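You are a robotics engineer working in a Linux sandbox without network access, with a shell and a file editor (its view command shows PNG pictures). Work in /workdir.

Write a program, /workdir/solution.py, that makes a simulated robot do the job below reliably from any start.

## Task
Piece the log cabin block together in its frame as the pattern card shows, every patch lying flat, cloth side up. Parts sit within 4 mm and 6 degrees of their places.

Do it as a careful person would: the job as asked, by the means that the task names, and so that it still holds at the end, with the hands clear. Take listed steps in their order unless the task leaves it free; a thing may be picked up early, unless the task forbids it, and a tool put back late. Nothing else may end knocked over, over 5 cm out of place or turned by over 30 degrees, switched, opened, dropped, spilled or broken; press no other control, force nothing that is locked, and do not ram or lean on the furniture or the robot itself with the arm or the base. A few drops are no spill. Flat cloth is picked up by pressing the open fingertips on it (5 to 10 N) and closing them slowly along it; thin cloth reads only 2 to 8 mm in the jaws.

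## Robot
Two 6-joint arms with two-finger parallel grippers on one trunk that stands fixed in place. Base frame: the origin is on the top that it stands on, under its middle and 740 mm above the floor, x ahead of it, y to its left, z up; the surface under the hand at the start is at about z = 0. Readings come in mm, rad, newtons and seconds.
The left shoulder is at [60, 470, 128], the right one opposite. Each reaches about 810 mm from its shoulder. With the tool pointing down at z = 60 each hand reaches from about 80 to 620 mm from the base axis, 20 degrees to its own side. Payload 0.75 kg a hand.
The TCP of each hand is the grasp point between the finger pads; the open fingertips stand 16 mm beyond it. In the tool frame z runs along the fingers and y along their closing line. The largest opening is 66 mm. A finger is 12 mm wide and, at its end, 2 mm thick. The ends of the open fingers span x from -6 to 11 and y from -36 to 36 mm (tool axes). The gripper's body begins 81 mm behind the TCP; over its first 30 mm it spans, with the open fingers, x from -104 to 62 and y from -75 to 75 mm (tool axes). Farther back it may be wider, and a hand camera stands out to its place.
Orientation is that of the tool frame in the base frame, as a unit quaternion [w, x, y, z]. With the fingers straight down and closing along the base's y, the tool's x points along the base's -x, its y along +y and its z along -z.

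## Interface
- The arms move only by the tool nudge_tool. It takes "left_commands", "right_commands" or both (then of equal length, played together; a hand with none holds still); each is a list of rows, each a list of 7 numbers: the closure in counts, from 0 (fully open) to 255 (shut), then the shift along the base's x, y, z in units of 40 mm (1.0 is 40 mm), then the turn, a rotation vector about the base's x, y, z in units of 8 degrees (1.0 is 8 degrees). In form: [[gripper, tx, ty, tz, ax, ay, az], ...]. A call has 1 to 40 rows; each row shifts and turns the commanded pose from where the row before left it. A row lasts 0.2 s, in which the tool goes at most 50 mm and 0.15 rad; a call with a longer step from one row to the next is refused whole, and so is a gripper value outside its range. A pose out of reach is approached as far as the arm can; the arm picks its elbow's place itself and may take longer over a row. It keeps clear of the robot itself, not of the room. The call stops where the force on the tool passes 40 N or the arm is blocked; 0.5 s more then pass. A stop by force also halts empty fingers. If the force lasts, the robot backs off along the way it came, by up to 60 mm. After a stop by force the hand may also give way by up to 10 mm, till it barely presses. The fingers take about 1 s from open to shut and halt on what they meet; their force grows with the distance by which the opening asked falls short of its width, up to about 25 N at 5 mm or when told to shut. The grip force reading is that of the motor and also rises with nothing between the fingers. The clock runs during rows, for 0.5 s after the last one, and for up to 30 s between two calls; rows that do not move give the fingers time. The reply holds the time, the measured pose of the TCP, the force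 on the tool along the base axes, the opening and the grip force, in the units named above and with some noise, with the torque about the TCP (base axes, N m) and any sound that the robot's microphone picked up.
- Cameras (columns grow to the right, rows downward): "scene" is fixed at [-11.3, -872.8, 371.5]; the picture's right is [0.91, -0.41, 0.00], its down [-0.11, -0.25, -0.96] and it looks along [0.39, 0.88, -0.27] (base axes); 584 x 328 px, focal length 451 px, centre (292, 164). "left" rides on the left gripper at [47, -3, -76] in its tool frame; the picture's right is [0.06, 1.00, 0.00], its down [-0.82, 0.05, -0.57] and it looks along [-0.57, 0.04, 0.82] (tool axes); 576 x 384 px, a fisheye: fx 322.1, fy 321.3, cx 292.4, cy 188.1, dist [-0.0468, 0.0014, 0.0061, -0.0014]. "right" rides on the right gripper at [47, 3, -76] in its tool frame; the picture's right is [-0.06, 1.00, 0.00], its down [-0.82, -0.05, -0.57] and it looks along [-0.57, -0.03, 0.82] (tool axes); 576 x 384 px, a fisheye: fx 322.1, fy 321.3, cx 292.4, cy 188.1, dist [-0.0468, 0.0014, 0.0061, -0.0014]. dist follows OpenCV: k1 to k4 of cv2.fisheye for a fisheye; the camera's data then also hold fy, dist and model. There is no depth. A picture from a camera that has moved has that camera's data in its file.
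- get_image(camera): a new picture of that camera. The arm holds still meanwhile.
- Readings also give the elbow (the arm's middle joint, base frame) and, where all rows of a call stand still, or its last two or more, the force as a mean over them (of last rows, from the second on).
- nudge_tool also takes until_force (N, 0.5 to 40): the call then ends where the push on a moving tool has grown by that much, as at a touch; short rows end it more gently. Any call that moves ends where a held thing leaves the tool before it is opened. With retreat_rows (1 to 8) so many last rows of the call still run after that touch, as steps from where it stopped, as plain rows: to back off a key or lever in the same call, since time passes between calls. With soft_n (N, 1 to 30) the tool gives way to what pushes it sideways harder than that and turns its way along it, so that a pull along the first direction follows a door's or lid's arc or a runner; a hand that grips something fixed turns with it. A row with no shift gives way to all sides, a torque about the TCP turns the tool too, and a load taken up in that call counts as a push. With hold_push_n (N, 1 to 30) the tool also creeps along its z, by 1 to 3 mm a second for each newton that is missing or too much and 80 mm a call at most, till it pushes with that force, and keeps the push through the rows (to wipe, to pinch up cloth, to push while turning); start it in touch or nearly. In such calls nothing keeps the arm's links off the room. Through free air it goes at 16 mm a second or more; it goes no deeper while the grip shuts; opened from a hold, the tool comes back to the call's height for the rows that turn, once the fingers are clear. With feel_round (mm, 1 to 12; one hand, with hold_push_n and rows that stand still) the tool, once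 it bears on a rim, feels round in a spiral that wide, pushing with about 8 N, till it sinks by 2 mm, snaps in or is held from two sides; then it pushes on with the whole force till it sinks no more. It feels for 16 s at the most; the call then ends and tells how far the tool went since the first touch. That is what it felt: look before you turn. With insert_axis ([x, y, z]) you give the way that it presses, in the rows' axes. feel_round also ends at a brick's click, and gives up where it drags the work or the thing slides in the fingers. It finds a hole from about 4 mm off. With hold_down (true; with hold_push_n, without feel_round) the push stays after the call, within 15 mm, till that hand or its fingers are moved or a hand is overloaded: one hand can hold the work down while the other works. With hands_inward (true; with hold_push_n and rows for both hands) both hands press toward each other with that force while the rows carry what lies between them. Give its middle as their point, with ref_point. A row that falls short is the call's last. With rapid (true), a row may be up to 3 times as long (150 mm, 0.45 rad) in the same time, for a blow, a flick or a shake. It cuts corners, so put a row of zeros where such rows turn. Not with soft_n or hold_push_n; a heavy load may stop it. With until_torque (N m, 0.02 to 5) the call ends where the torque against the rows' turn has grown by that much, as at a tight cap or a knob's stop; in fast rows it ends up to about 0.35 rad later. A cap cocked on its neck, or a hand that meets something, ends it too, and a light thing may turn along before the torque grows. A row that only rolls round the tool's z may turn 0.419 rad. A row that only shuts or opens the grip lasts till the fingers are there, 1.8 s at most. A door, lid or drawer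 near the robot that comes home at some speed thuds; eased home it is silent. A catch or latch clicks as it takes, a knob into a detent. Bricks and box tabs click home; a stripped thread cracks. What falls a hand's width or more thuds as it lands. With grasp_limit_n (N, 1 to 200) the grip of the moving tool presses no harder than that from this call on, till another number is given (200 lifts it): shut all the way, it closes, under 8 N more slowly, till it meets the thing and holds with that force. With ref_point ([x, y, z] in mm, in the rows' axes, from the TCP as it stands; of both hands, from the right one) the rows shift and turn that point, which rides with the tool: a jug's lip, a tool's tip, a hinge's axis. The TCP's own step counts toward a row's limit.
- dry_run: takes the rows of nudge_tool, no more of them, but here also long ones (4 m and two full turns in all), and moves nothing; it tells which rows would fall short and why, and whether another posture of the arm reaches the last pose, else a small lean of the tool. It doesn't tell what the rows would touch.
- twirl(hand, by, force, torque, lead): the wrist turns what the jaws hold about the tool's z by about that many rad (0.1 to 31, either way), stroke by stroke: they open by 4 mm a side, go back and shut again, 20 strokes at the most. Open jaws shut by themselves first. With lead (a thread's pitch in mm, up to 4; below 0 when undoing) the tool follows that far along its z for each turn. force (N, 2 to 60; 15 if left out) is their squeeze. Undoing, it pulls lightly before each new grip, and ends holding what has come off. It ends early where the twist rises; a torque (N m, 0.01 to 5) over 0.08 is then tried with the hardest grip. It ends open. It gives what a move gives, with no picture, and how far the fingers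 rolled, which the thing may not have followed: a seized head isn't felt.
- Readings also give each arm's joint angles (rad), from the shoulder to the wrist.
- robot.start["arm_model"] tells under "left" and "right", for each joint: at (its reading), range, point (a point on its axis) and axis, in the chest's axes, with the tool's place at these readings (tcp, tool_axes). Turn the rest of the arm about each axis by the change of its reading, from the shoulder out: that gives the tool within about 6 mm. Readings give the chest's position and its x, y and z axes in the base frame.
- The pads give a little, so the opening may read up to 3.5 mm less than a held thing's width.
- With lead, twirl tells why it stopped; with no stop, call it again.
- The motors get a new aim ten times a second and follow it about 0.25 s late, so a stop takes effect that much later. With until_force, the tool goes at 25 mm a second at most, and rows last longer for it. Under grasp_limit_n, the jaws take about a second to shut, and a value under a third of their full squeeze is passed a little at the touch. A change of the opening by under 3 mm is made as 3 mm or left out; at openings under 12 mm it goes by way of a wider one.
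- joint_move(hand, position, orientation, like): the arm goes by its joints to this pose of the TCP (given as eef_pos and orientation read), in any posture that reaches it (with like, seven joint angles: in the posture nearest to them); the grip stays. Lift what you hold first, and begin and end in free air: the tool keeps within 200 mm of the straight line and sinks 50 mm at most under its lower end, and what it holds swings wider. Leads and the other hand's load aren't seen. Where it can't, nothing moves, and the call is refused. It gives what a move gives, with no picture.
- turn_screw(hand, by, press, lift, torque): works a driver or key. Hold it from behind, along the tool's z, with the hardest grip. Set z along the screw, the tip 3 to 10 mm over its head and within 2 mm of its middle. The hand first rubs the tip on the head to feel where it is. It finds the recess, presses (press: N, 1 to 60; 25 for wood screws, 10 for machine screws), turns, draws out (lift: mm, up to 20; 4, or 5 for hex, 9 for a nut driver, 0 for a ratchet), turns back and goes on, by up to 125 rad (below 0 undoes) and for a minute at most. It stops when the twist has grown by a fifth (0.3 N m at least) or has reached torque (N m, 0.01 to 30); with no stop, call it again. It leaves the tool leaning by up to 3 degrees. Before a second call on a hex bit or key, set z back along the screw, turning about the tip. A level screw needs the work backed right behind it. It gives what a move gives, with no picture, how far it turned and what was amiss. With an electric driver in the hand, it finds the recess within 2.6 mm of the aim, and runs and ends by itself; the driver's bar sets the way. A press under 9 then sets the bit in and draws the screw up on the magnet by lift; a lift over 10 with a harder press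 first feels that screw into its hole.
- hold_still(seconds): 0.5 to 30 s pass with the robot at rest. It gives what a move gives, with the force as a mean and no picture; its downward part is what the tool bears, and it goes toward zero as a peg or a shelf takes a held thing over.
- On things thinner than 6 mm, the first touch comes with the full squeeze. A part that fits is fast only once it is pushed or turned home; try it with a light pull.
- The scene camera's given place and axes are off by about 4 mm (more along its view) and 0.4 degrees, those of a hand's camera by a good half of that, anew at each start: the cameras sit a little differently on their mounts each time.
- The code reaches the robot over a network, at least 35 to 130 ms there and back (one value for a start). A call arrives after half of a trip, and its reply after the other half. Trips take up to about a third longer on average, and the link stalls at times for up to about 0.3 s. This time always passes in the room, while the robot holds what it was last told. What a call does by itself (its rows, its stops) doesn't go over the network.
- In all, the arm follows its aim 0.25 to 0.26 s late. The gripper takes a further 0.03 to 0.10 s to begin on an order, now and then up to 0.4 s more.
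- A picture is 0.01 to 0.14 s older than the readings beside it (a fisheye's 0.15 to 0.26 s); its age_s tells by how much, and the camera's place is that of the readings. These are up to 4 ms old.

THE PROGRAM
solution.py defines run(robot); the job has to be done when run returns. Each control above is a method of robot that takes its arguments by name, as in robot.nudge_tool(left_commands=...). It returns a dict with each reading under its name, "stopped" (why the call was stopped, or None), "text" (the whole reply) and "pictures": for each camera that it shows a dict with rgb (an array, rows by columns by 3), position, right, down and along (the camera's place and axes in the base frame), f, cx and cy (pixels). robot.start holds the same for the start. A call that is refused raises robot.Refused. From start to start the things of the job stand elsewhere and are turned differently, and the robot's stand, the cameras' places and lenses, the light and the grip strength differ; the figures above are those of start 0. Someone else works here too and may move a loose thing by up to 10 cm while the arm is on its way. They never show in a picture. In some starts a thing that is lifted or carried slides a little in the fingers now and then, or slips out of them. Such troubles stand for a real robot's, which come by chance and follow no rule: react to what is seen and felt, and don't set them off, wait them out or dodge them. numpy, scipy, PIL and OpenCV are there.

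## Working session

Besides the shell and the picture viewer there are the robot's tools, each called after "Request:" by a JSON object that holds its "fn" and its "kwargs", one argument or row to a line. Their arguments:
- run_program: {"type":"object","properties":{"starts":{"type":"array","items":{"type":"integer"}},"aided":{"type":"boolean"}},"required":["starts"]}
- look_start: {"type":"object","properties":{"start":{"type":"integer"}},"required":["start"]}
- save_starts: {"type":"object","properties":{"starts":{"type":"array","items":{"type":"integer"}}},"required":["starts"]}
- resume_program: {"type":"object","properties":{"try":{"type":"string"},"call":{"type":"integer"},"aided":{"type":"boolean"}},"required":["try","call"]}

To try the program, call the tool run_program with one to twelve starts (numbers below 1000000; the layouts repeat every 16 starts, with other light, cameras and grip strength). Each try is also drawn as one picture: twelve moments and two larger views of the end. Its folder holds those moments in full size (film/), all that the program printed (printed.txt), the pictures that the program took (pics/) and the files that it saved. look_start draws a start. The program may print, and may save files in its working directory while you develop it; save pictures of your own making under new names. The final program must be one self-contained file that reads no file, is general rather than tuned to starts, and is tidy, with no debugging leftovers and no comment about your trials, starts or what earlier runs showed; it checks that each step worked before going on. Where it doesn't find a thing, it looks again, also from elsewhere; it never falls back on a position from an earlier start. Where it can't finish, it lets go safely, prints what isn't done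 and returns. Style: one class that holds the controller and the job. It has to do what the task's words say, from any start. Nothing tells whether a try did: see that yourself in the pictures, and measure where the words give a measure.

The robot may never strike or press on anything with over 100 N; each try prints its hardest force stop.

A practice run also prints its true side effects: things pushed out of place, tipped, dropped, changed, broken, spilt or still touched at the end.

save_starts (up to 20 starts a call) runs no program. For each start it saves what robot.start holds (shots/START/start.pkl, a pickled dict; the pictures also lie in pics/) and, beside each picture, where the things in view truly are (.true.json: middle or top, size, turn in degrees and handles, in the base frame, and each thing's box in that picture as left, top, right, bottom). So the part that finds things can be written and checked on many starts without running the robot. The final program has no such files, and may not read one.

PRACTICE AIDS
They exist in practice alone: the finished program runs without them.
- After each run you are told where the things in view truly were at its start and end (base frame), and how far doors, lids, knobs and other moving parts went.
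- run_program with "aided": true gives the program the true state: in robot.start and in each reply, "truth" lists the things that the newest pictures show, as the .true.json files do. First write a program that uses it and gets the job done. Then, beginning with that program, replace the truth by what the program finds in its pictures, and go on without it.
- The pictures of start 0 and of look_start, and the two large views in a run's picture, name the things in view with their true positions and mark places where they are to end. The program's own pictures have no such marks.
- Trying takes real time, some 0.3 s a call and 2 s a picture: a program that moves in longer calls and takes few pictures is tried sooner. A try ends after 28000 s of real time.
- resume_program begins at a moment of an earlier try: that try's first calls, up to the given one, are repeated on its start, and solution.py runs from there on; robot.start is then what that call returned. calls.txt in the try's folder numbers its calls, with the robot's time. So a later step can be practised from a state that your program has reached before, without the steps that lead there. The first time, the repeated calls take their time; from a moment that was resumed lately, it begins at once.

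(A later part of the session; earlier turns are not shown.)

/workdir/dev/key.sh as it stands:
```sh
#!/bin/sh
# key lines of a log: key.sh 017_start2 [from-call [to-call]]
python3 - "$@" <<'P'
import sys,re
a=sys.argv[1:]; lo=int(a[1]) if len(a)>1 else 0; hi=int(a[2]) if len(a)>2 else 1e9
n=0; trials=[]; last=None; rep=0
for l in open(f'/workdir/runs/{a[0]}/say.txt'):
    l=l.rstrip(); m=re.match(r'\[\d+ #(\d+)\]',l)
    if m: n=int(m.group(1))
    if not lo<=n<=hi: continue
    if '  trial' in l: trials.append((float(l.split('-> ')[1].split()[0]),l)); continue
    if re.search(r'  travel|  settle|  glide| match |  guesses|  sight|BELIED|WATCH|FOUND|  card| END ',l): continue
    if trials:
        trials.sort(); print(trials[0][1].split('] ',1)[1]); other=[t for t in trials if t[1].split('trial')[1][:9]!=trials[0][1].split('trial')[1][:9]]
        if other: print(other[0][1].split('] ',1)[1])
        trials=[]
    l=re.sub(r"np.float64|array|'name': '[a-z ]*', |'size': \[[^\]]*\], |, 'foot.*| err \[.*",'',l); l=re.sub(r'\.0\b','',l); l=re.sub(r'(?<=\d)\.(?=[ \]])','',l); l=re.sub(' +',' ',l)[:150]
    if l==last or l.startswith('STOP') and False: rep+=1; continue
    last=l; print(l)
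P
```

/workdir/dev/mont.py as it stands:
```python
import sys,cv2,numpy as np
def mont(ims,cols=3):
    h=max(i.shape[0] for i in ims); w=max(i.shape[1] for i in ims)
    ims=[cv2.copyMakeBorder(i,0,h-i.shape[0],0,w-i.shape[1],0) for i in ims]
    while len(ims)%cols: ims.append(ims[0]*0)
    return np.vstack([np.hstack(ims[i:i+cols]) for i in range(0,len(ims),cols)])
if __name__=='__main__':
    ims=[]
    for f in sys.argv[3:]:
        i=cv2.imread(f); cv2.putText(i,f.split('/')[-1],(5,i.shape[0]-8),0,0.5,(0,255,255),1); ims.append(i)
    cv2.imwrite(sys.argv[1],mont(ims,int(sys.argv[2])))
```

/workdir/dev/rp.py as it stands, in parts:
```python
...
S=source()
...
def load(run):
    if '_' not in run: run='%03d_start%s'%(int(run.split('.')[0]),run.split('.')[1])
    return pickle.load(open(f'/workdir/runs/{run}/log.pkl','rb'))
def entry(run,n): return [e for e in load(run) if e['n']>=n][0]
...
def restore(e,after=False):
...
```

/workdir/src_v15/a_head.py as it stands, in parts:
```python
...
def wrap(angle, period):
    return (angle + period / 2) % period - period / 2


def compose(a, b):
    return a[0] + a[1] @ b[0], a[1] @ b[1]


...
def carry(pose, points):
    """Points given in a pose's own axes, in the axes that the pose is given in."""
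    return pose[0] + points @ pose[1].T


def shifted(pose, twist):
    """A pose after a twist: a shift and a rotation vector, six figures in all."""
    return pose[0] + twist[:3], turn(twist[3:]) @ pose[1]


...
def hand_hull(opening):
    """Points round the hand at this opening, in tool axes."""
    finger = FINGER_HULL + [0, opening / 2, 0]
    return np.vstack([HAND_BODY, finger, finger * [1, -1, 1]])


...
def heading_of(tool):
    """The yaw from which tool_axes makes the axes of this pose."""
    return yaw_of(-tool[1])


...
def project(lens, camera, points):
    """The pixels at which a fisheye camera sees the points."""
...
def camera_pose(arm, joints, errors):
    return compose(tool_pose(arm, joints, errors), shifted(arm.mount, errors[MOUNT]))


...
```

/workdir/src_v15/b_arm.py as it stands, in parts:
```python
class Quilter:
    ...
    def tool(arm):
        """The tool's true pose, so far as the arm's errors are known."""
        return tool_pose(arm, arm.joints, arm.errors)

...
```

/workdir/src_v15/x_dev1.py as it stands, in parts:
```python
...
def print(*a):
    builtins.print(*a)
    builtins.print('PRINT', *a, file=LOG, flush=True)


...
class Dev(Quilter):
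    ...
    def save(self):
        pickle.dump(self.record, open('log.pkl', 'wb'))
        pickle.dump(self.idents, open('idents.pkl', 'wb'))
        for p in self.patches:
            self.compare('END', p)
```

```bash
cd /workdir; cat src/f_main.py; ls runs/035_start84 runs/035_start84/film | head -50; dev/key.sh 035_start84 | head -30
```

```text
    # ----------------------------------------------------------------- the job

    def put_aside(self, patch):
        """Put a held patch down at a free spot, or failing that where it is."""
        arm, hold = patch.holder, SimpleNamespace(pose=invert(patch.pose))
        spots = [(*self.stance(arm, patch, spot, hold, False), spot) for spot in self.shared_spots(patch)]
        strain, spin, spot = min(spots, key=lambda option: option[0], default=(np.inf, 0, None))
        if strain < np.inf:
            with reported():
                self.set_down(patch, spun(spot, spin))
        if patch.holder:
            position, axes = self.pose_of(patch)
            base = self.surroundings(patch, (position, axes)).max()
            self.set_down(patch, lying(patch, *position[:2], yaw_of(axes), base))

    def free_hands(self):
        """After a trouble: put down what is still held, and lift the fingers clear."""
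        for arm in self.arms:
            if arm.load:
                self.put_aside(arm.load)
            self.rise(arm)

    def advance(self, patch):
        """Take the next step that brings a patch nearer to lying in its slot."""
        if patch.pose is None:
            self.find(patch)
        elif not patch.unsure:
            shift, angle = self.misplacement(patch)
            near = np.hypot(*shift) < 10 and angle < 0.2 and patch.pose[0][2] < FLOOR + THICK + 5
            if patch.up != "cloth":
                near, move = False, self.plan_roll(patch)
            else:
                move = None if near and (self.flat_pose(patch) or patch.tries % 2) else self.plan(patch)
            if move is None and not (near or patch.waiting) and self.can_take(patch, patch.pose):
                patch.waiting = True
            elif move is None or patch.balks > 1:
                (self.ease_in if near else self.ease_out)(patch)
            else:
                self.pick(patch, move)
                move.finish(patch, move.goal)
        if patch.unsure and patch.pose is not None:
            self.measure(patch)

    def urgency(self, patch):
        """A lost patch comes first, then one that lies on others; one that waits for room comes last."""
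        return np.inf if patch.pose is None else max(self.pose_of(patch)[0][2], 22) * (not patch.waiting)

    def sew(self):
        """Work on the patches from the outermost inward, till none is left."""
        while True:
            todo = [patch for patch in reversed(self.patches)
                    if patch.tries < 24 and not (self.seated(patch) and self.neat(patch))]
            if not todo:
                return
            patch = max(todo, key=self.urgency)
            patch.tries += 1
            with reported():
                self.free_hands()
                self.advance(patch)

    def inspect(self):
        """Look the block over from two sides; a patch that shows in neither view is in doubt."""
        laid, fits = [patch for patch in self.patches if self.seated(patch)], []
        for patch in laid:
            self.loosen(patch, RESTING)
        for heading in (0.8, -0.8):
            fits.append(self.look(self.face(self.arms, self.frame.pose[0] + [0, 0, THICK], 300, heading, 0.3)))
        for patch in laid:
            patch.unsure = not any(fit and self.confirms(fit, patch) for fit in fits)
        return all(self.seated(patch) and self.neat(patch) for patch in laid)

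    def survey(self):
        """Learn the arms' errors, read the card and find the frame and every patch."""
        left, right = self.arms
        self.read_card(left, self.calibrate(left))
        self.calibrate(right)
        for station in STATIONS:
            with reported():
                self.scan(station)
        for patch in reversed(self.patches):
            if patch.pose is None:
                with reported():
                    self.find(patch)

    def withdraw(self):
        """Let go, fold both arms back, and say what is not done."""
        for _ in range(2):
            with reported():
                self.free_hands()
        for arm in self.arms:
            with reported():
                self.park(arm)
        undone = [patch.name for patch in self.patches if not self.seated(patch)]
        print("Not in place: " + ", ".join(undone) if undone else "The block is pieced together.")

    def run(self):
        """Do the job; however it ends, the hands are left empty and clear of the work."""
        try:
            with reported():
                self.survey()
                for _ in range(3):
                    self.sew()
                    if self.inspect():
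                        break
        finally:
            self.withdraw()
runs/035_start84:
calls.txt
film
film.png
idents.pkl
log.pkl
pics
printed.txt
say.txt
solution.py

runs/035_start84/film:
00_0s.png
01_23s.png
02_62s.png
03_94s.png
04_125s.png
05_189s.png
06_237s.png
07_382s.png
08_471s.png
09_586s.png
10_808s.png
11_862s.png
[98 #43] IDENTIFY beige [202 305 9] 0
  trial T cloth 0.00 -> 0.02 [207. 303.   8.] tilt 0
  trial   cloth 0.00 -> 1.00 [445.  -9.  17.] tilt 0
[127 #53] MEASURED beige cloth est [206.1 302.8 9 ] yaw 64.2 tilt 0 | true [206, 302, 9] 64 tilt 0
[127 #53] IDENTIFY orange [ 211 -347 9] 0
  trial T cloth 0.00 -> -0.01 [ 210. -347.    8.] tilt 1
  trial   cloth 0.00 -> 1.00 [361. -79.  17.] tilt 0
[165 #64] MEASURED orange cloth est [ 210 -347.6 9 ] yaw 122.5 tilt 0 | true [209, -348, 9] 122 tilt 0
[165 #64] ==== black left cost 0 lay lean 0 [ 4 0 16.7] 46 [277 5 17] 0.3s
[207 #91] MEASURED black cloth est [275.5 5.1 17.3] yaw -90 tilt 0 off [-1.1 -0.2] | true [275, 4, 17] -90 tilt 0
[207 #91] ==== brown left cost 0 lay lean 0 [ 4 0 16.7] 46 [374 89 17] 0.4s
[246 #118] MEASURED brown cloth est [374 90.1 16.9] yaw 0.1 tilt 0 off [-0.6 0.8] | true [373, 89, 17] -180 tilt 0
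[246 #118] ==== beige left cost 1.4 lay lean -15 [ 7.93 0 15.65] 46 [445 -9 17] 0.3s
[295 #146] MEASURED beige cloth est [446 -9.3 17 ] yaw 90 tilt 0 off [ 1.3 -0.7] | true [446, -10, 17] -90 tilt 0
[295 #146] ==== orange right cost 1.4 lay lean -5 [ 5.35 0 16.47] 46 [361 -79 17] 0.3s
PRINT the orange patch is not where it was
[310 #153] IDENTIFY orange [ 210 -347 9] 0
  trial T cloth 0.00 -> -0.10 [ 153. -402.    9.] tilt 0
  trial   cloth 0.00 -> 1.00 [361. -79.  17.] tilt 0
[345 #164] MEASURED orange cloth est [ 153 -401.5 9 ] yaw 118.5 tilt 0 | true [153, -401, 9] 118 tilt 0
[345 #164] ==== orange no plan
[345 #164] DRAG orange [ 153.05 -401.54 18 ] [17.32 10 ]
PRINT no hand reaches the orange patch
[345 #164] ==== orange no plan
[345 #164] DRAG orange [ 153.05 -401.54 18 ] [17.32 10 ]
PRINT no hand reaches the orange patch
[345 #164] ==== orange no plan
[345 #164] DRAG orange [ 153.05 -401.54 18 ] [17.32 10 ]
PRINT no hand reaches the orange patch
[345 #164] ==== orange no plan
```

```bash
cd /workdir; ls runs/035_start84/pics | tail -120 | tr '\n' ' '; sed -n 150,168p runs/035_start84/calls.txt | cut -c1-200
```

```text
240_left.json 240_left.png 242_left.json 242_left.png 255_left.json 255_left.png 257_left.json 257_left.png 260_right.json 260_right.png 264_right.json 264_right.png 270_right.json 270_right.png 273_right.json 273_right.png 283_right.json 283_right.png 286_right.json 286_right.png 289_left.json 289_left.png 292_left.json 292_left.png 298_left.json 298_left.png 303_left.json 303_left.png 315_left.json 315_left.png 317_left.json 317_left.png 320_right.json 320_right.png 324_right.json 324_right.png 330_right.json 330_right.png 332_right.json 332_right.png 344_right.json 344_right.png 347_right.json 347_right.png 349_right.json 349_right.png 352_right.json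 352_right.png 358_right.json 358_right.png 362_right.json 362_right.png 375_right.json 375_right.png 377_right.json 377_right.png 380_right.json 380_right.png 393_right.json 393_right.png 396_right.json 396_right.png 400_left.json 400_left.png 407_left.json 407_left.png 409_left.json 409_left.png 412_left.json 412_left.png 424_left.json 424_left.png 427_left.json 427_left.png 429_left.json 429_left.png 432_left.json 432_left.png 440_left.json 440_left.png 444_left.json 444_left.png 454_left.json 454_left.png 456_left.json 456_left.png 459_right.json 459_right.png 462_right.json 462_right.png 471_right.json 471_right.png 473_right.json 473_right.png 480_right.json 480_right.png 482_right.json 482_right.png 485_right.json 485_right.png 493_right.json 493_right.png 496_right.json 496_right.png 499_left.json 499_left.png 502_left.json 502_left.png 509_left.json 509_left.png 515_left.json 515_left.png 522_left.json 522_left.png 524_left.json 524_left.png 527_left.json 527_left.png 529_left.json 529_left.png 150 306.5 s nudge_tool
151 308.4 s nudge_tool
152 308.7 s get_image
153 310.0 s nudge_tool
154 318.7 s nudge_tool
155 319.5 s nudge_tool
156 319.8 s get_image
157 324.6 s nudge_tool
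158 324.9 s get_image
159 330.6 s nudge_tool
160 330.8 s get_image
161 334.3 s get_image
162 343.2 s nudge_tool
163 344.8 s nudge_tool
164 345.1 s get_image
165 381.6 s nudge_tool
166 385.0 s nudge_tool
167 385.3 s get_image
168 386.4 s nudge_tool
```

View /workdir/runs/035_start84/film.png

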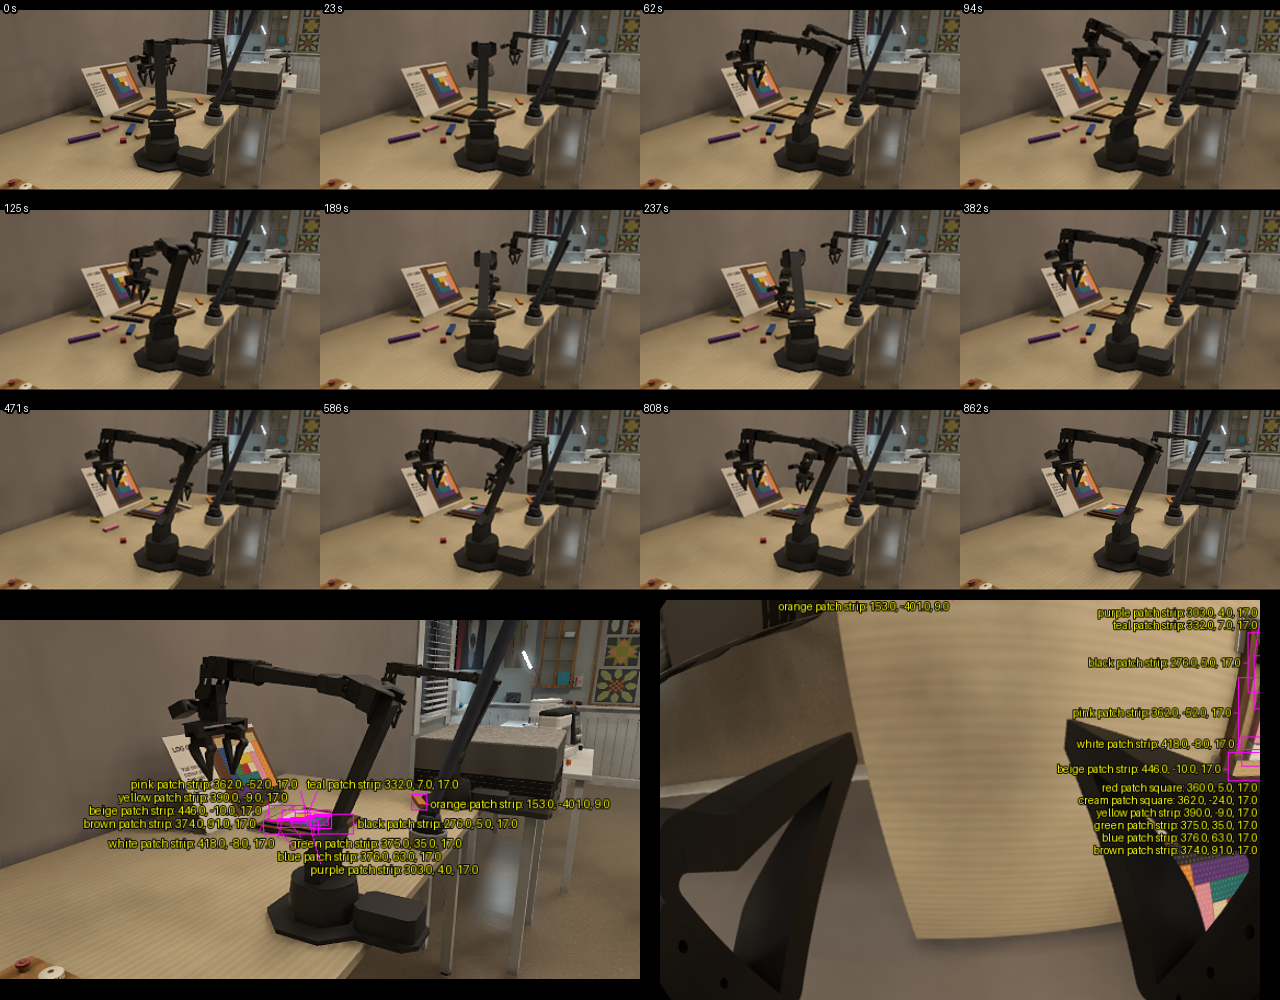

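```bash
cd /workdir; ls runs/035_start84/pics | grep -E "^(15|16)[0-9]_.*png"; python3 - <<'E'
from PIL import Image
import glob
fs=[f for f in sorted(glob.glob('runs/035_start84/pics/1[56]*_*.png')) if 150<=int(f.split('/')[-1][:3])<=165]
print(fs)
im=Image.new('RGB',(576*2,384*3))
for i,f in enumerate(fs[:6]):
    im.paste(Image.open(f),(576*(i%2),384*(i//2)))
im.save('pics/a.png')
E
```

```text
150_left.png
153_left.png
161_left.png
163_left.png
['runs/035_start84/pics/150_left.png', 'runs/035_start84/pics/153_left.png', 'runs/035_start84/pics/161_left.png', 'runs/035_start84/pics/163_left.png']
```

View /workdir/pics/a.png

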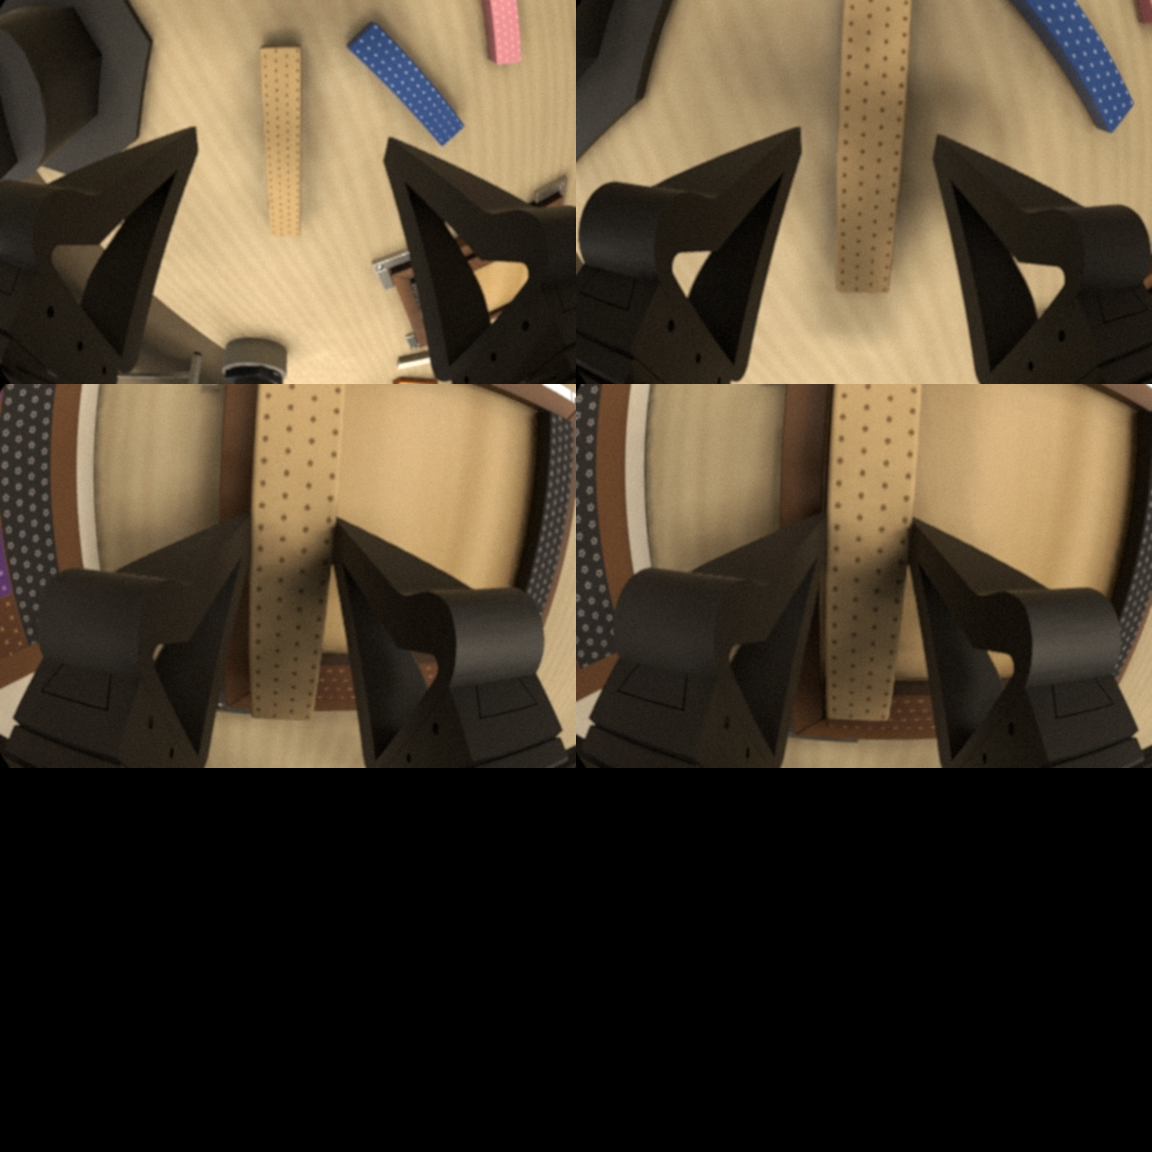

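```bash
cd /workdir; ls runs/035_start84/pics | grep -E "^(16|17|18|19)[0-9]_.*png"; cat dev/rp.py | head -60; python3 - <<'E'
from PIL import Image
import glob
fs=[f for f in sorted(glob.glob('runs/035_start84/pics/1[6789]*_right.png')) if 165<=int(f.split('/')[-1][:3])<=195]
print(fs)
im=Image.new('RGB',(576*2,384*3))
for i,f in enumerate(fs[-6:]):
    im.paste(Image.open(f),(576*(i%2),384*(i//2)))
im.save('pics/a.png')
E
```

```text
161_left.png
163_left.png
174_left.png
177_left.png
180_right.png
183_right.png
188_right.png
190_right.png
192_right.png
193_right.png
197_right.png
"""replay recorded pictures against the current source"""
import sys,pickle,copy,types,numpy as np,cv2,glob,functools
from mont import mont
def source(extra=()):
    import os
    parts=['a_head','b_arm','c_see','d_find','e_job','f_main','x_dev1']+list(extra)
    m=types.ModuleType('S'); src=''.join(open(f'/workdir/src/{p}.py').read() for p in parts); open('/tmp/S.py','w').write(src); exec(compile(src,'/tmp/S.py','exec'),m.__dict__); m.time=types.SimpleNamespace(sleep=lambda t:None,process_time=lambda:0); return m
S=source()
@functools.lru_cache(2)
def load(run):
    if '_' not in run: run='%03d_start%s'%(int(run.split('.')[0]),run.split('.')[1])
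    return pickle.load(open(f'/workdir/runs/{run}/log.pkl','rb'))
def entry(run,n): return [e for e in load(run) if e['n']>=n][0]
class One:
    def __init__(s,e): s.e=e
    def get_image(s,camera):
        p=dict(s.e['picture']); p['rgb']=cv2.imdecode(p['rgb'],1); return {'pictures':{camera:p}}
def restore(e,after=False):
    q=S.Quilter.__new__(S.Quilter); q.__dict__.update(copy.deepcopy(e['state'])); q.robot=One(e)
    for p in q.patches:
        vars(p).setdefault('waiting',False); vars(p).setdefault('balks',0)
        p.cloth=np.array(S.CLOTHS[p.name][1]); vars(p).update(S.shape(p,getattr(p,'up','cloth')))
    for a in q.arms: a.lens=dict(e['picture'],rgb=np.zeros((384,576,3))); a.blind=None
    q.P={p.name:p for p in q.patches}
    arm=[a for a in q.arms if a.name==e['arm']][0]
    if after and 'after' in e:
        for a,x in zip(q.arms,e['after']['errors']): a.errors=x.copy()
        for b in [q.frame,*q.patches]: b.pose=e['after']['poses'][b.name]
    return q,q.snap(arm)
def draw(q,view,fit,scale=1,gamma=0.8):
    im=(255*(view.lens['rgb'][...,::-1]/255)**gamma).astype(np.uint8); im=cv2.resize(im,None,fx=scale,fy=scale,interpolation=cv2.INTER_CUBIC)
    if hasattr(fit,'outline'):
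        o=fit.outline; u=o.pixels[:,2]+o.normals*fit.moved[:,None]
        for p,t,s in zip(u,fit.trust,fit.seen):
            if s: cv2.circle(im,tuple(((p+.5)*scale-.5).round().astype(int).tolist()),1,(0,255,0) if t>0.5 else (0,0,255),-1)
    return im
['runs/035_start84/pics/180_right.png', 'runs/035_start84/pics/183_right.png', 'runs/035_start84/pics/188_right.png', 'runs/035_start84/pics/190_right.png', 'runs/035_start84/pics/192_right.png', 'runs/035_start84/pics/193_right.png']
```

View /workdir/pics/a.png

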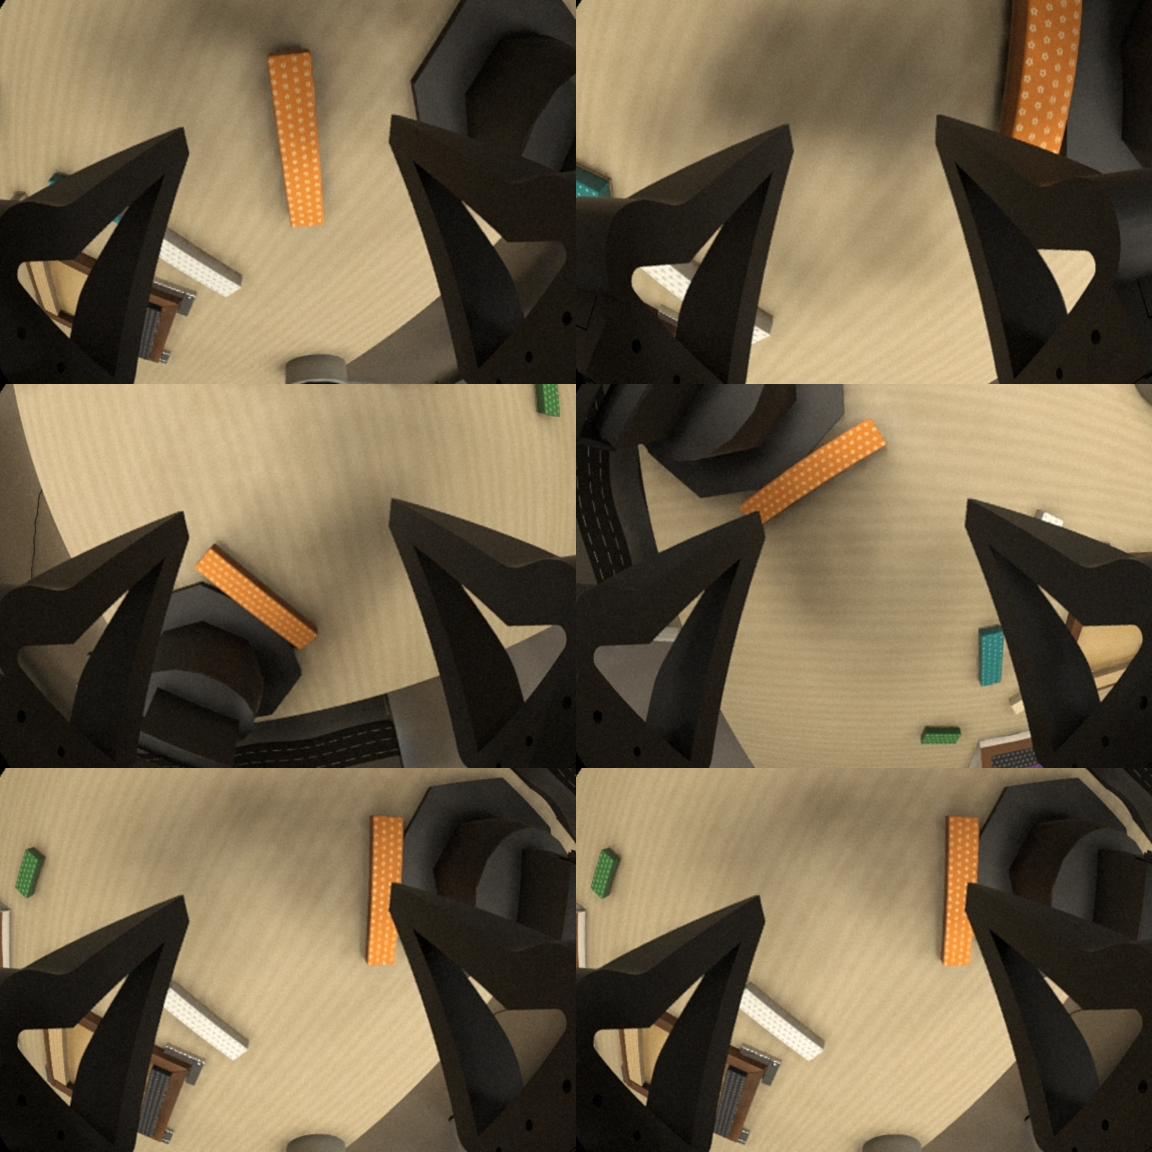

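```bash
cd /workdir/dev; cat > ft.py <<'E'
from rp import *
import numpy as np
ims=[]
for n in (156,158,160,164):
    e=entry('035_start84',n); q,view=restore(e,True)
    arm=q.arms[1]
    im=(255*(view.lens['rgb'][...,::-1]/255)**0.5).astype(np.uint8); sc=2
    im=cv2.resize(im,None,fx=sc,fy=sc,interpolation=cv2.INTER_CUBIC)
    cam=S.compose(q.tool(arm),S.shifted(arm.mount,arm.errors[S.MOUNT])) if not hasattr(q,'camera') else None
    if n==156: print([k for k in dir(q) if 'cam' in k],[k for k in dir(S) if 'cam' in k], vars(view).keys())
    cam=S.camera_pose(arm,view.joints,arm.errors) if hasattr(S,'camera_pose') and hasattr(view,'joints') else cam
    a=np.radians(np.arange(0,360,3))
    for r,z,c in ((105,8,(0,255,0)),(65,8,(0,255,255)),(65,72,(0,0,255))):
        P=np.c_[60+r*np.cos(a),-470+r*np.sin(a),z+0*a]
        for p in S.project(view.lens,cam,P): cv2.circle(im,tuple(((p+.5)*sc-.5).round().astype(int).tolist()),1,c,-1)
    ims.append(im)
cv2.imwrite('../pics/a.png',cv2.resize(np.vstack([np.hstack(ims[:2]),np.hstack(ims[2:])]),None,fx=0.65,fy=0.65,interpolation=cv2.INTER_AREA))
E
python3 ft.py; sed -n 355,420p ../src/a_head.py
```

```text
['camera'] ['camera_of', 'camera_pose'] dict_keys(['arm', 'lens', 'joints', 'hidden', 'image', 'table'])
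    peak = (here > before) & (here >= after) & (here > 1.5) & ~covered[:, 1:-5] & ~covered[:, 5:-1]
    fraction = 0.5 * (before - after) / np.minimum(before + after - 2 * here, -1e-6)

    def strength(share, colours):
        return here ** 2 / (here ** 2 + (2 + share * np.linalg.norm(colours, axis=1, keepdims=True)) ** 2)

    inner, outer, slack = profile[:, 1:-5], profile[:, 5:-1], np.where(shaded, 1.6, 1)[..., None]
    light0, hue0 = colour_error(inner, due[0][:, None])
    light1, hue1 = colour_error(outer, due[1][:, None])
    inside = (1 + (hue0 / 0.24 ** 2 + light0 ** 2) / slack[0] ** 2) ** -2
    outside = (1 + (hue1 / 0.4 ** 2 + ((light1 - light0) / 0.8) ** 2) / slack[1] ** 2) ** -2
    seam = np.clip(colour_error(inner, outer)[0] / 0.9, 0, 1) * ~shaded[0, :, None]
    likeness = peak * inside * np.maximum(strength(0.06, due[1] - due[0]) * np.maximum(outside, 0.15),
                                          strength(0.02, due[0]) * seam)
    return offsets[3:-3] + peak * fraction, likeness, ~covered[:, reach + 1:reach + 6].any(1)


def nearest_steps(offsets, likeness, spread):
    """The offset of the likely step near each stretch, and the trust in it."""
    weights = likeness * np.exp(-0.5 * (offsets / spread[:, None]) ** 2)
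    total = weights.sum(1)
    return (weights * offsets).sum(1) / (total + 1e-12), total / (total + 0.08)


# ------------------------------------------------------------------ an arm's model


def limb_points(arm, joints, errors):
    """The elbow, the wrist and the tool's pose at these joint readings."""
    q = (joints + errors[OFFSETS]) * arm.signs
    shoulder, base = shifted((arm.shoulder, np.eye(3)), errors[BASE])
    upper, fore = arm.links + errors[LINKS]
    waist = base @ about_z(q[0])
    forearm = waist @ about_y(q[1] + q[2])
    elbow = shoulder + upper * waist @ about_y(q[1] + arm.crook)[:, 2]
    wrist = elbow + fore * forearm[:, 2]
    axes = forearm @ about_z(q[3]) @ about_y(q[4]) @ about_z(q[5])
    return elbow, wrist, shifted((wrist + arm.hand * axes[:, 2], axes), errors[LOCAL])


def tool_pose(arm, joints, errors):
    return limb_points(arm, joints, errors)[2]


def camera_pose(arm, joints, errors):
    return compose(tool_pose(arm, joints, errors), shifted(arm.mount, errors[MOUNT]))


def joints_for(arm, pose):
    """The joint readings at which the tool truly has this pose; None if out of reach."""
    base = shifted((arm.shoulder, np.eye(3)), arm.errors[BASE])
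    position, axes = compose(invert(base), shifted(pose, -arm.errors[LOCAL]))
    upper, fore = arm.links + arm.errors[LINKS]
    wrist = position - arm.hand * axes[:, 2]
    span = np.linalg.norm(wrist)
    if not 130 < span < upper + fore - 8:
        return None
    waist = np.arctan2(wrist[1], wrist[0])
    lift = np.arccos(wrist[2] / span) - np.arccos((upper ** 2 + span ** 2 - fore ** 2) / (2 * upper * span))
    bend = np.arccos((span ** 2 - upper ** 2 - fore ** 2) / (2 * upper * fore))
    hand = (about_z(waist) @ about_y(lift + bend)).T @ axes
    joints = np.array([waist, lift - arm.crook, bend + arm.crook, np.arctan2(hand[1, 2], hand[0, 2]),
                       np.arccos(hand[2, 2]), np.arctan2(hand[2, 1], -hand[2, 0])])
    joints = joints * arm.signs - arm.errors[OFFSETS]
    inside = (joints > arm.limits[:, 0] + 0.07) & (joints < arm.limits[:, 1] - 0.07)
    return joints if inside.all() and joints[4] > 0.3 else None
```

View /workdir/pics/a.png

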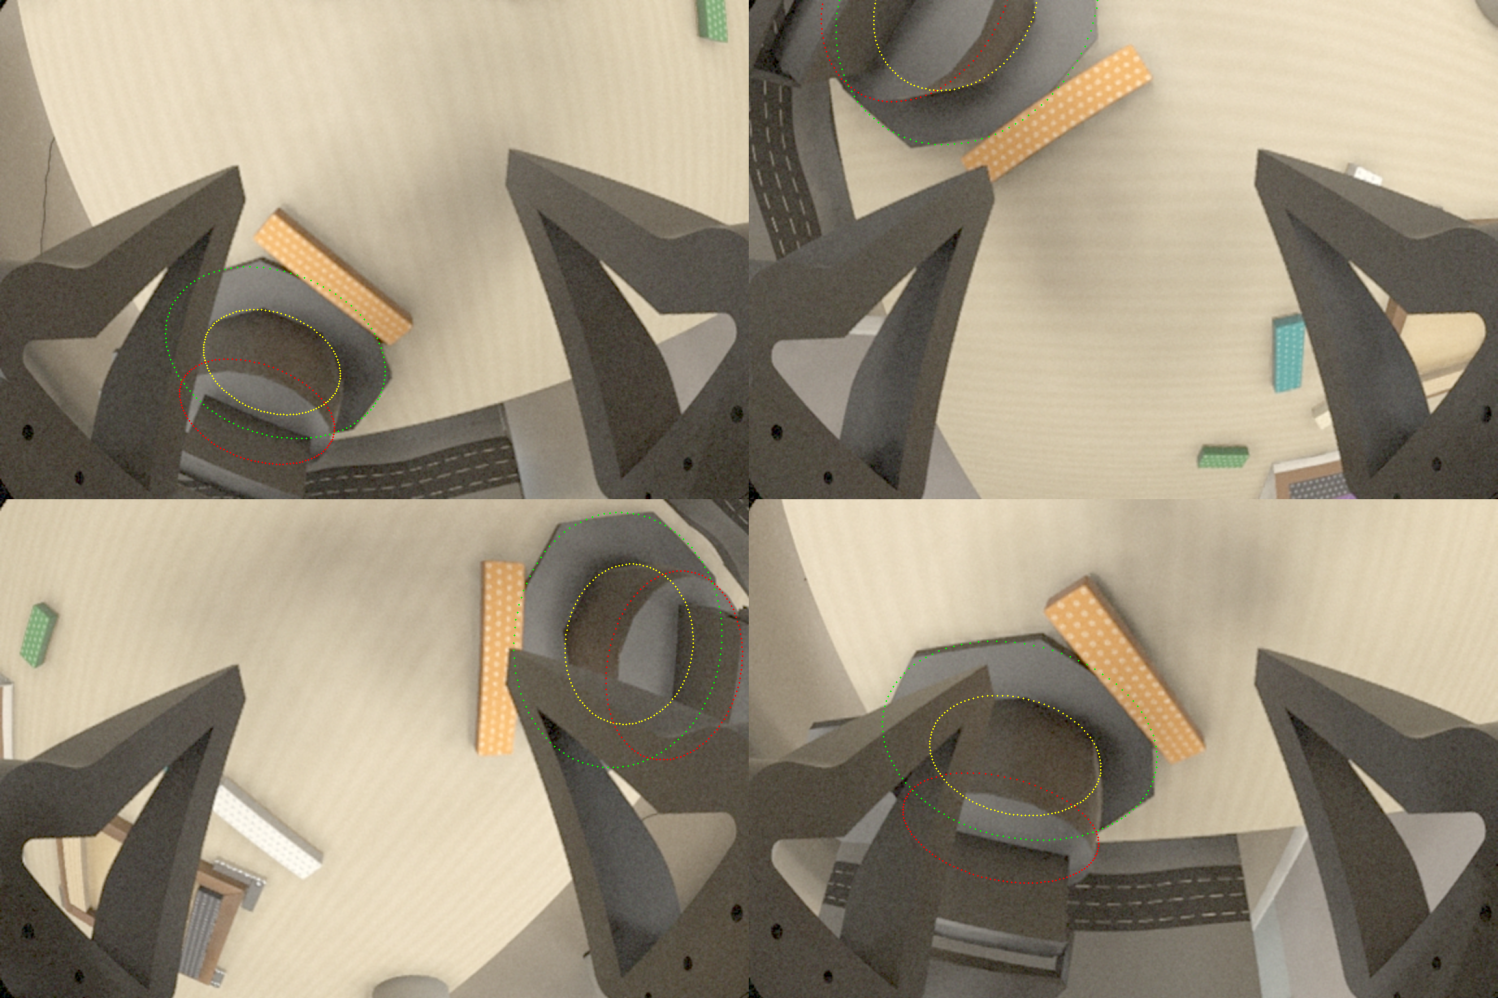

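```bash
cd /workdir/src; grep -l dry_run x_*.py; grep -n "dry_run" -B12 -A12 x_run7.py x_run8.py x_run6.py 2>/dev/null | cut -c1-220 | head -120; cat build.sh; cat x_run2.py; cat x_run9.py; grep -l "dry_run" ../runs/*/calls.txt
```

```text
x_run7.py
x_run7.py-6-    out = []
x_run7.py-7-    for arm in q.arms[:1]:
x_run7.py-8-        n = 0
x_run7.py-9-        while n < 500:
x_run7.py-10-            r_, b = rng.uniform(115, 185), rng.uniform(-1.7, 0.7) * np.sign(arm.shoulder[1])
x_run7.py-11-            xy = arm.shoulder[:2] + r_ * np.array([np.cos(b), np.sin(b)])
x_run7.py-12-            pose = (np.r_[xy, rng.uniform(22, 70) if n % 2 else 28], tool_axes(rng.uniform(-np.pi, np.pi), np.radians(rng.uniform(-30, 30))))
x_run7.py-13-            j = joints_for(arm, pose)
x_run7.py-14-            if j is None or abs(j[5]) > 2.7:
x_run7.py-15-                continue
x_run7.py-16-            n += 1
x_run7.py-17-            step = twist_to(q.read_pose(robot.start, arm.name), pose)
x_run7.py:18:            rs = [robot.dry_run(**{arm.name + '_commands': [[g, *(step / np.repeat([40, np.radians(8)], 3)).tolist()]]})['text'] for g in ((0, 77, 255) if n < 60 else (77,))]
x_run7.py-19-            out.append((arm.name, pose, j, q.room(arm, pose), rs))
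x_run7.py-20-    q.set_opening(arm, 0)
x_run7.py-21-    out2 = []
x_run7.py-22-    for name, pose, j, room, rs in out[:200]:
x_run7.py-23-        step = twist_to(q.read_pose(robot.start, arm.name), pose)
x_run7.py:24:        out2.append(robot.dry_run(**{arm.name + '_commands': [[255, *(step / np.repeat([40, np.radians(8)], 3)).tolist()]]})['text'])
x_run7.py-25-    pickle.dump((out, out2, q.arms), open('dry.pkl', 'wb'))
#!/bin/sh
cd /workdir/src; cat a_head.py b_arm.py c_see.py d_find.py e_job.py f_main.py "$@" > ../solution.py


def run(robot):
    q = Dev(robot)
    try:
        q.run()
    except Exception:
        print(traceback.format_exc())
    finally:
        q.save()


def run(robot):
    q = resumed(robot)
    P = {p.name: p for p in q.patches}
    try:
        q.read(robot.start)
        for arm in q.arms:
            q.aim_afresh(arm)
            arm.grip = 0
        for p in q.patches:
            p.tries = p.drags = 0
            q.loosen(p, 1.5 * RESTING)
        q.forget(P['yellow'], np.array([637, 361, 9.0]))
        q.inspect()
        for _ in range(3):
            q.sew()
            if q.inspect():
                break
        q.withdraw()
    except Exception:
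        print(traceback.format_exc())
    finally:
        q.save()
../runs/003_start0/calls.txt
../runs/020_start15/calls.txt
../runs/021_start15/calls.txt
../runs/022_start15/calls.txt
```

```bash
cd /workdir/dev; ls ../runs/02[012]_start15/*.pkl; grep -l "dry.pkl" *.py; cat > ft2.py <<'E'
from rp import *
import collections,re
out,out2,arms=pickle.load(open('../runs/022_start15/dry.pkl','rb'))
c=collections.Counter(re.sub(r'[-\d.]+','#',o[4][-1 if len(o[4])==1 else 1])[:260] for o in out)
for k,v in c.most_common(8): print(v,k)
c=collections.Counter(re.sub(r'[-\d.]+','#',o)[:260] for o in out2)
for k,v in c.most_common(8): print(v,k)
E
python3 ft2.py
```

```text
../runs/021_start15/dry.pkl
../runs/022_start15/dry.pkl
z2.py
z3.py
z4.py
211 left hand would fall short: row # (row #: the arm would meet the robot's body; short by # mm and # rad; no clear posture reaches the last pose from here)
140 every row is in reach
121 left hand would fall short: row # (row #: the arm would meet the robot's body; short by # mm and # rad; no clear posture reaches the last pose from here; it does with the tool turned by [#, #, #] rad about the base axes)
9 left hand would fall short: row # (row #: joint # at its end (# is at the shoulder); short by # mm and # rad; no clear posture reaches the last pose from here)
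8 left hand would fall short: row # (row #: joint # at its end (# is at the shoulder); short by # mm and # rad; no clear posture reaches the last pose from here; it does with the tool turned by [#, #, #] rad about the base axes)
6 left hand would fall short: row # (row #: the arm would meet the robot's body; short by # mm and # rad; another posture of the arm reaches the last pose)
5 left hand would fall short: row # (row #: joint # at its end (# is at the shoulder); short by # mm and # rad; another posture of the arm reaches the last pose)
117 every row is in reach
54 left hand would fall short: row # (row #: the arm would meet the robot's body; short by # mm and # rad; no clear posture reaches the last pose from here; it does with the tool turned by [#, #, #] rad about the base axes)
20 left hand would fall short: row # (row #: the arm would meet the robot's body; short by # mm and # rad; no clear posture reaches the last pose from here)
5 left hand would fall short: row # (row #: joint # at its end (# is at the shoulder); short by # mm and # rad; another posture of the arm reaches the last pose)
2 left hand would fall short: row # (row #: the arm would meet the robot's body; short by # mm and # rad; another posture of the arm reaches the last pose)
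2 left hand would fall short: row # (row #: joint # at its end (# is at the shoulder); short by # mm and # rad; no clear posture reaches the last pose from here; it does with the tool turned by [#, #, #] rad about the base axes)
```

```bash
cd /workdir/dev; cat z4.py; cat > ft3.py <<'E'
from rp import *
out,out2,arms=pickle.load(open('../runs/022_start15/dry.pkl','rb'))
arm=arms[0]
def rad(pose,op,H):
    P=S.carry(pose,S.hand_hull(op)); r=np.linalg.norm(P[:,:2]-arm.shoulder[:2],axis=1)
    return r[P[:,2]<H].min()
for name,data,op in (('shut',[(o[1],t) for o,t in zip(out,out2)],0),('46',[(o[1],o[4][-1 if len(o[4])==1 else 1]) for o in out],46)):
    data=[(p,t) for p,t in data if 'joint' not in t]
    ok=np.array(['in reach' in t for p,t in data])
    for H in (40,60,85,100):
        r=np.array([rad(p,op,H) if S.carry(p,S.hand_hull(op))[:,2].min()<H else 999 for p,t in data])
        print(name,H,'ok lowest',np.sort(r[ok])[:10].round(),'bad highest',np.sort(r[~ok])[::-1][:10].round())
data=[(o[1],t) for o,t in zip(out,out2) if 'joint' not in t]
rows=[]
for p,t in data:
    tip=S.carry(p,S.TIP); d=tip[:2]-arm.shoulder[:2]; r=np.hypot(*d); b=np.arctan2(d[1],d[0])
    lean=np.degrees(np.arcsin(p[1][:2,2]@d/r))
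    rows.append((round(r),round(tip[2]),round(np.degrees(b)),round(lean),round(np.degrees(S.wrap(S.heading_of(p)-b,2*np.pi))),round(rad(p,0,85)),'in reach' in t))
for r in sorted(rows)[:70]: print(r)
E
python3 ft3.py
```

```text
from rp import *
from scipy.optimize import minimize
np.set_printoptions(suppress=True, linewidth=200, precision=1)
out,out2,arms=pickle.load(open('/workdir/runs/022_start15/dry.pkl','rb'))
print('grip matters in rows',sum(len(set(('short' in t) for t in o[4]))>1 for o in out[:59]))
print('shut: differs',sum(('short' in o[4][-1])!=('short' in t) for o,t in zip(out,out2)), 'bad',sum('short' in t for t in out2),sum('short' in o[4][-1] for o in out[:200]))
data=[(o[0],o[1],o[4][-1]) for o in out]+[(o[0],o[1],o[4]) for o in pickle.load(open('/workdir/runs/021_start15/dry.pkl','rb'))[0]]
def prep(data):
    global P,R,Y
    P=[];R=[];Y=[]
    for name,pose,t in data:
        a=arms[name=='right']; bad='fall short' in t
        if bad and 'no clear' not in t or np.hypot(*(pose[0]-a.shoulder)[:2])>210: continue
        P.append(pose[0]-a.shoulder*[1,1,0]); R.append(pose[1]); Y.append(bad)
    P,R,Y=map(np.array,(P,R,Y)); print(len(Y),Y.sum())
def pts(L): return P[:,None]+np.einsum('nij,mj->nmi',R,L)
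def fit(name,f,x0):
    best=None
    for k in range(3):
        x=np.array(x0,float)+np.random.randn(len(x0))*8*(k>0)
        for s in (6,2):
            x=minimize(lambda x:np.logaddexp(0,np.where(Y,1,-1)*f(x)/s).mean(),x,method='Powell',options=dict(xtol=.3,ftol=1e-4)).x
        d=f(x); l=np.logaddexp(0,np.where(Y,1,-1)*d/2).mean()
        if best is None or l<best[0]: best=l,x,d
    l,x,d=best; print(name,'loss %.3f'%l,x,'wrong',((d<0)!=Y).sum(),'worst bad',np.sort(d[Y])[-4:],'worst good',np.sort(d[~Y])[:4],flush=True)
def cyl(X,r,h,dx=0):
    d=np.dstack([np.hypot(X[...,0]-dx,X[...,1])-r,X[...,2]-h]); return np.linalg.norm(np.maximum(d,0),axis=-1)+np.minimum(d.max(-1),0)
def tips(w,z=16): return pts(np.array([(x,y,z) for x in (-2,9) for y in np.linspace(-w,w,5)]))

def hand(o): return np.array([*S.HAND_BODY,*[(x,s*(o/2+y),z) for xs,y,z in (((-2,10),3,16),((-14,20),15,-17),((-28,28),27,-50)) for x in xs for s in (-1,1)]])
prep(data); H1=pts(hand(66)); Y1=Y
prep([(o[0],o[1],t) for o,t in zip(out,out2)]); H=np.vstack([H1,pts(hand(0))]); Y=np.r_[Y1,Y]
r,z=np.hypot(H[...,0],H[...,1]),H[...,2]
fit('max',lambda x:np.maximum(r-x[0],z-x[1]).min(1),[120,70])
fit('cone',lambda x:np.maximum(r-x[0]+z*x[2]/100,z-x[1]).min(1),[120,70,10])
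for R_,H_ in((120,80),(115,85),(118,85),(120,85),(122,85)):
    d=np.maximum(r-R_,z-H_).min(1); print(R_,H_,'bad passed (room>6)',(Y&(d>6)).sum(),np.sort(d[Y])[-5:],'good refused',(~Y&(d<6)).sum(),(~Y).sum())
shut 40 ok lowest [101. 103. 122. 123. 123. 124. 128. 129. 132. 134.] bad highest [999. 999. 999. 999. 999. 999. 158. 151. 145. 144.]
shut 60 ok lowest [101. 103. 111. 114. 117. 121. 123. 124. 124. 126.] bad highest [141. 139. 137. 136. 135. 132. 129. 128. 128. 127.]
shut 85 ok lowest [ 90.  99. 100. 101. 103. 103. 104. 109. 113. 113.] bad highest [120. 120. 117. 115. 112. 112. 112. 111. 111. 111.]
shut 100 ok lowest [63. 66. 67. 72. 76. 77. 78. 78. 82. 83.] bad highest [120. 112. 111. 111. 111. 110. 107. 107. 106. 104.]
46 40 ok lowest [102. 108. 115. 122. 123. 125. 125. 126. 128. 128.] bad highest [999. 999. 999. 999. 999. 999. 999. 999. 999. 999.]
46 60 ok lowest [102. 108. 115. 116. 117. 118. 121. 122. 123. 125.] bad highest [148. 148. 141. 141. 139. 139. 138. 137. 137. 137.]
46 85 ok lowest [102. 104. 106. 107. 108. 108. 108. 110. 111. 113.] bad highest [138. 133. 131. 131. 129. 127. 125. 125. 124. 123.]
46 100 ok lowest [63. 73. 82. 87. 89. 90. 92. 93. 94. 95.] bad highest [136. 133. 123. 122. 121. 121. 119. 119. 118. 117.]
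(107, 16, -72, -27, -4, 101, True)
(109, 19, -64, -22, 3, 103, True)
(111, 13, -85, -5, -17, 89, False)
(114, 43, -53, -3, -69, 96, False)
(115, 43, -71, -2, -79, 99, True)
(116, 15, 19, -5, -64, 87, False)
(117, 15, -83, -7, -73, 101, False)
(117, 40, -35, 0, -88, 102, False)
(118, 13, -68, 0, 89, 92, False)
(118, 16, -76, 0, 89, 93, False)
(119, 13, 0, -4, 20, 94, False)
(119, 18, -16, 1, -87, 102, False)
(119, 20, -12, -4, -73, 102, False)
(119, 32, 33, 1, 65, 98, False)
(120, 12, 4, 4, 51, 80, False)
(120, 19, -76, 0, 94, 99, False)
(121, 12, -59, 1, 87, 95, False)
(121, 13, -44, 2, 65, 85, False)
(121, 13, -43, -5, 50, 90, False)
(121, 13, 10, -3, 54, 89, False)
(121, 14, -53, 9, -128, 74, False)
(123, 12, 29, 1, 133, 81, False)
(123, 18, -26, 9, -51, 78, False)
(123, 21, 22, 0, -127, 100, False)
(123, 46, 37, -9, -51, 107, False)
(123, 57, 13, 9, 109, 101, False)
(124, 12, -35, -1, -106, 92, False)
(124, 12, -13, -3, 112, 91, False)
(124, 15, 6, -1, -86, 97, False)
(124, 21, 8, 2, -58, 102, False)
(127, 12, -2, -4, 120, 93, False)
(127, 15, 9, -12, -60, 114, True)
(127, 30, -66, 0, 74, 109, True)
(127, 46, 19, -2, -79, 110, False)
(128, 31, -15, 5, -5, 109, False)
(129, 12, -57, -2, 97, 101, False)
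(129, 13, 2, -8, -8, 114, True)
(129, 14, -30, 8, 133, 80, False)
(129, 15, 4, -8, 68, 106, False)
(130, 15, -22, -23, -4, 124, True)
(130, 15, 33, 9, 116, 90, False)
(130, 23, -74, 2, -76, 99, False)
(131, 12, -1, -7, -132, 98, False)
(131, 14, -18, 13, 133, 78, False)
(131, 54, -76, 2, -103, 113, True)
(132, 12, 8, -7, -111, 104, False)
(132, 12, 37, -1, 109, 99, False)
(132, 13, -45, 2, -129, 89, False)
(132, 13, -35, -9, 28, 111, False)
(132, 14, 16, -7, 68, 107, False)
(132, 15, 24, -11, -58, 111, False)
(133, 12, -42, 0, 90, 107, False)
(134, 17, -83, -11, 5, 124, True)
(134, 27, 4, -8, -109, 119, True)
(135, 21, 43, 16, -131, 82, False)
(137, 26, -6, 2, -97, 115, False)
(137, 30, 18, 2, -99, 120, False)
(137, 31, 38, -7, 114, 120, False)
(138, 52, -45, 13, -63, 113, True)
(139, 38, -40, 5, 24, 116, True)
(140, 8, 12, 8, -133, 91, False)
(140, 13, 0, 2, -101, 111, False)
(140, 15, 22, -17, 37, 127, True)
(140, 40, -52, 11, -12, 116, True)
(142, 13, -40, 5, 158, 97, False)
(142, 13, 23, 0, -92, 117, False)
(142, 37, 6, 10, 15, 117, True)
(142, 40, -49, -18, 48, 131, True)
(142, 49, -61, 19, 149, 109, False)
(142, 50, -28, 5, -68, 120, True)
```

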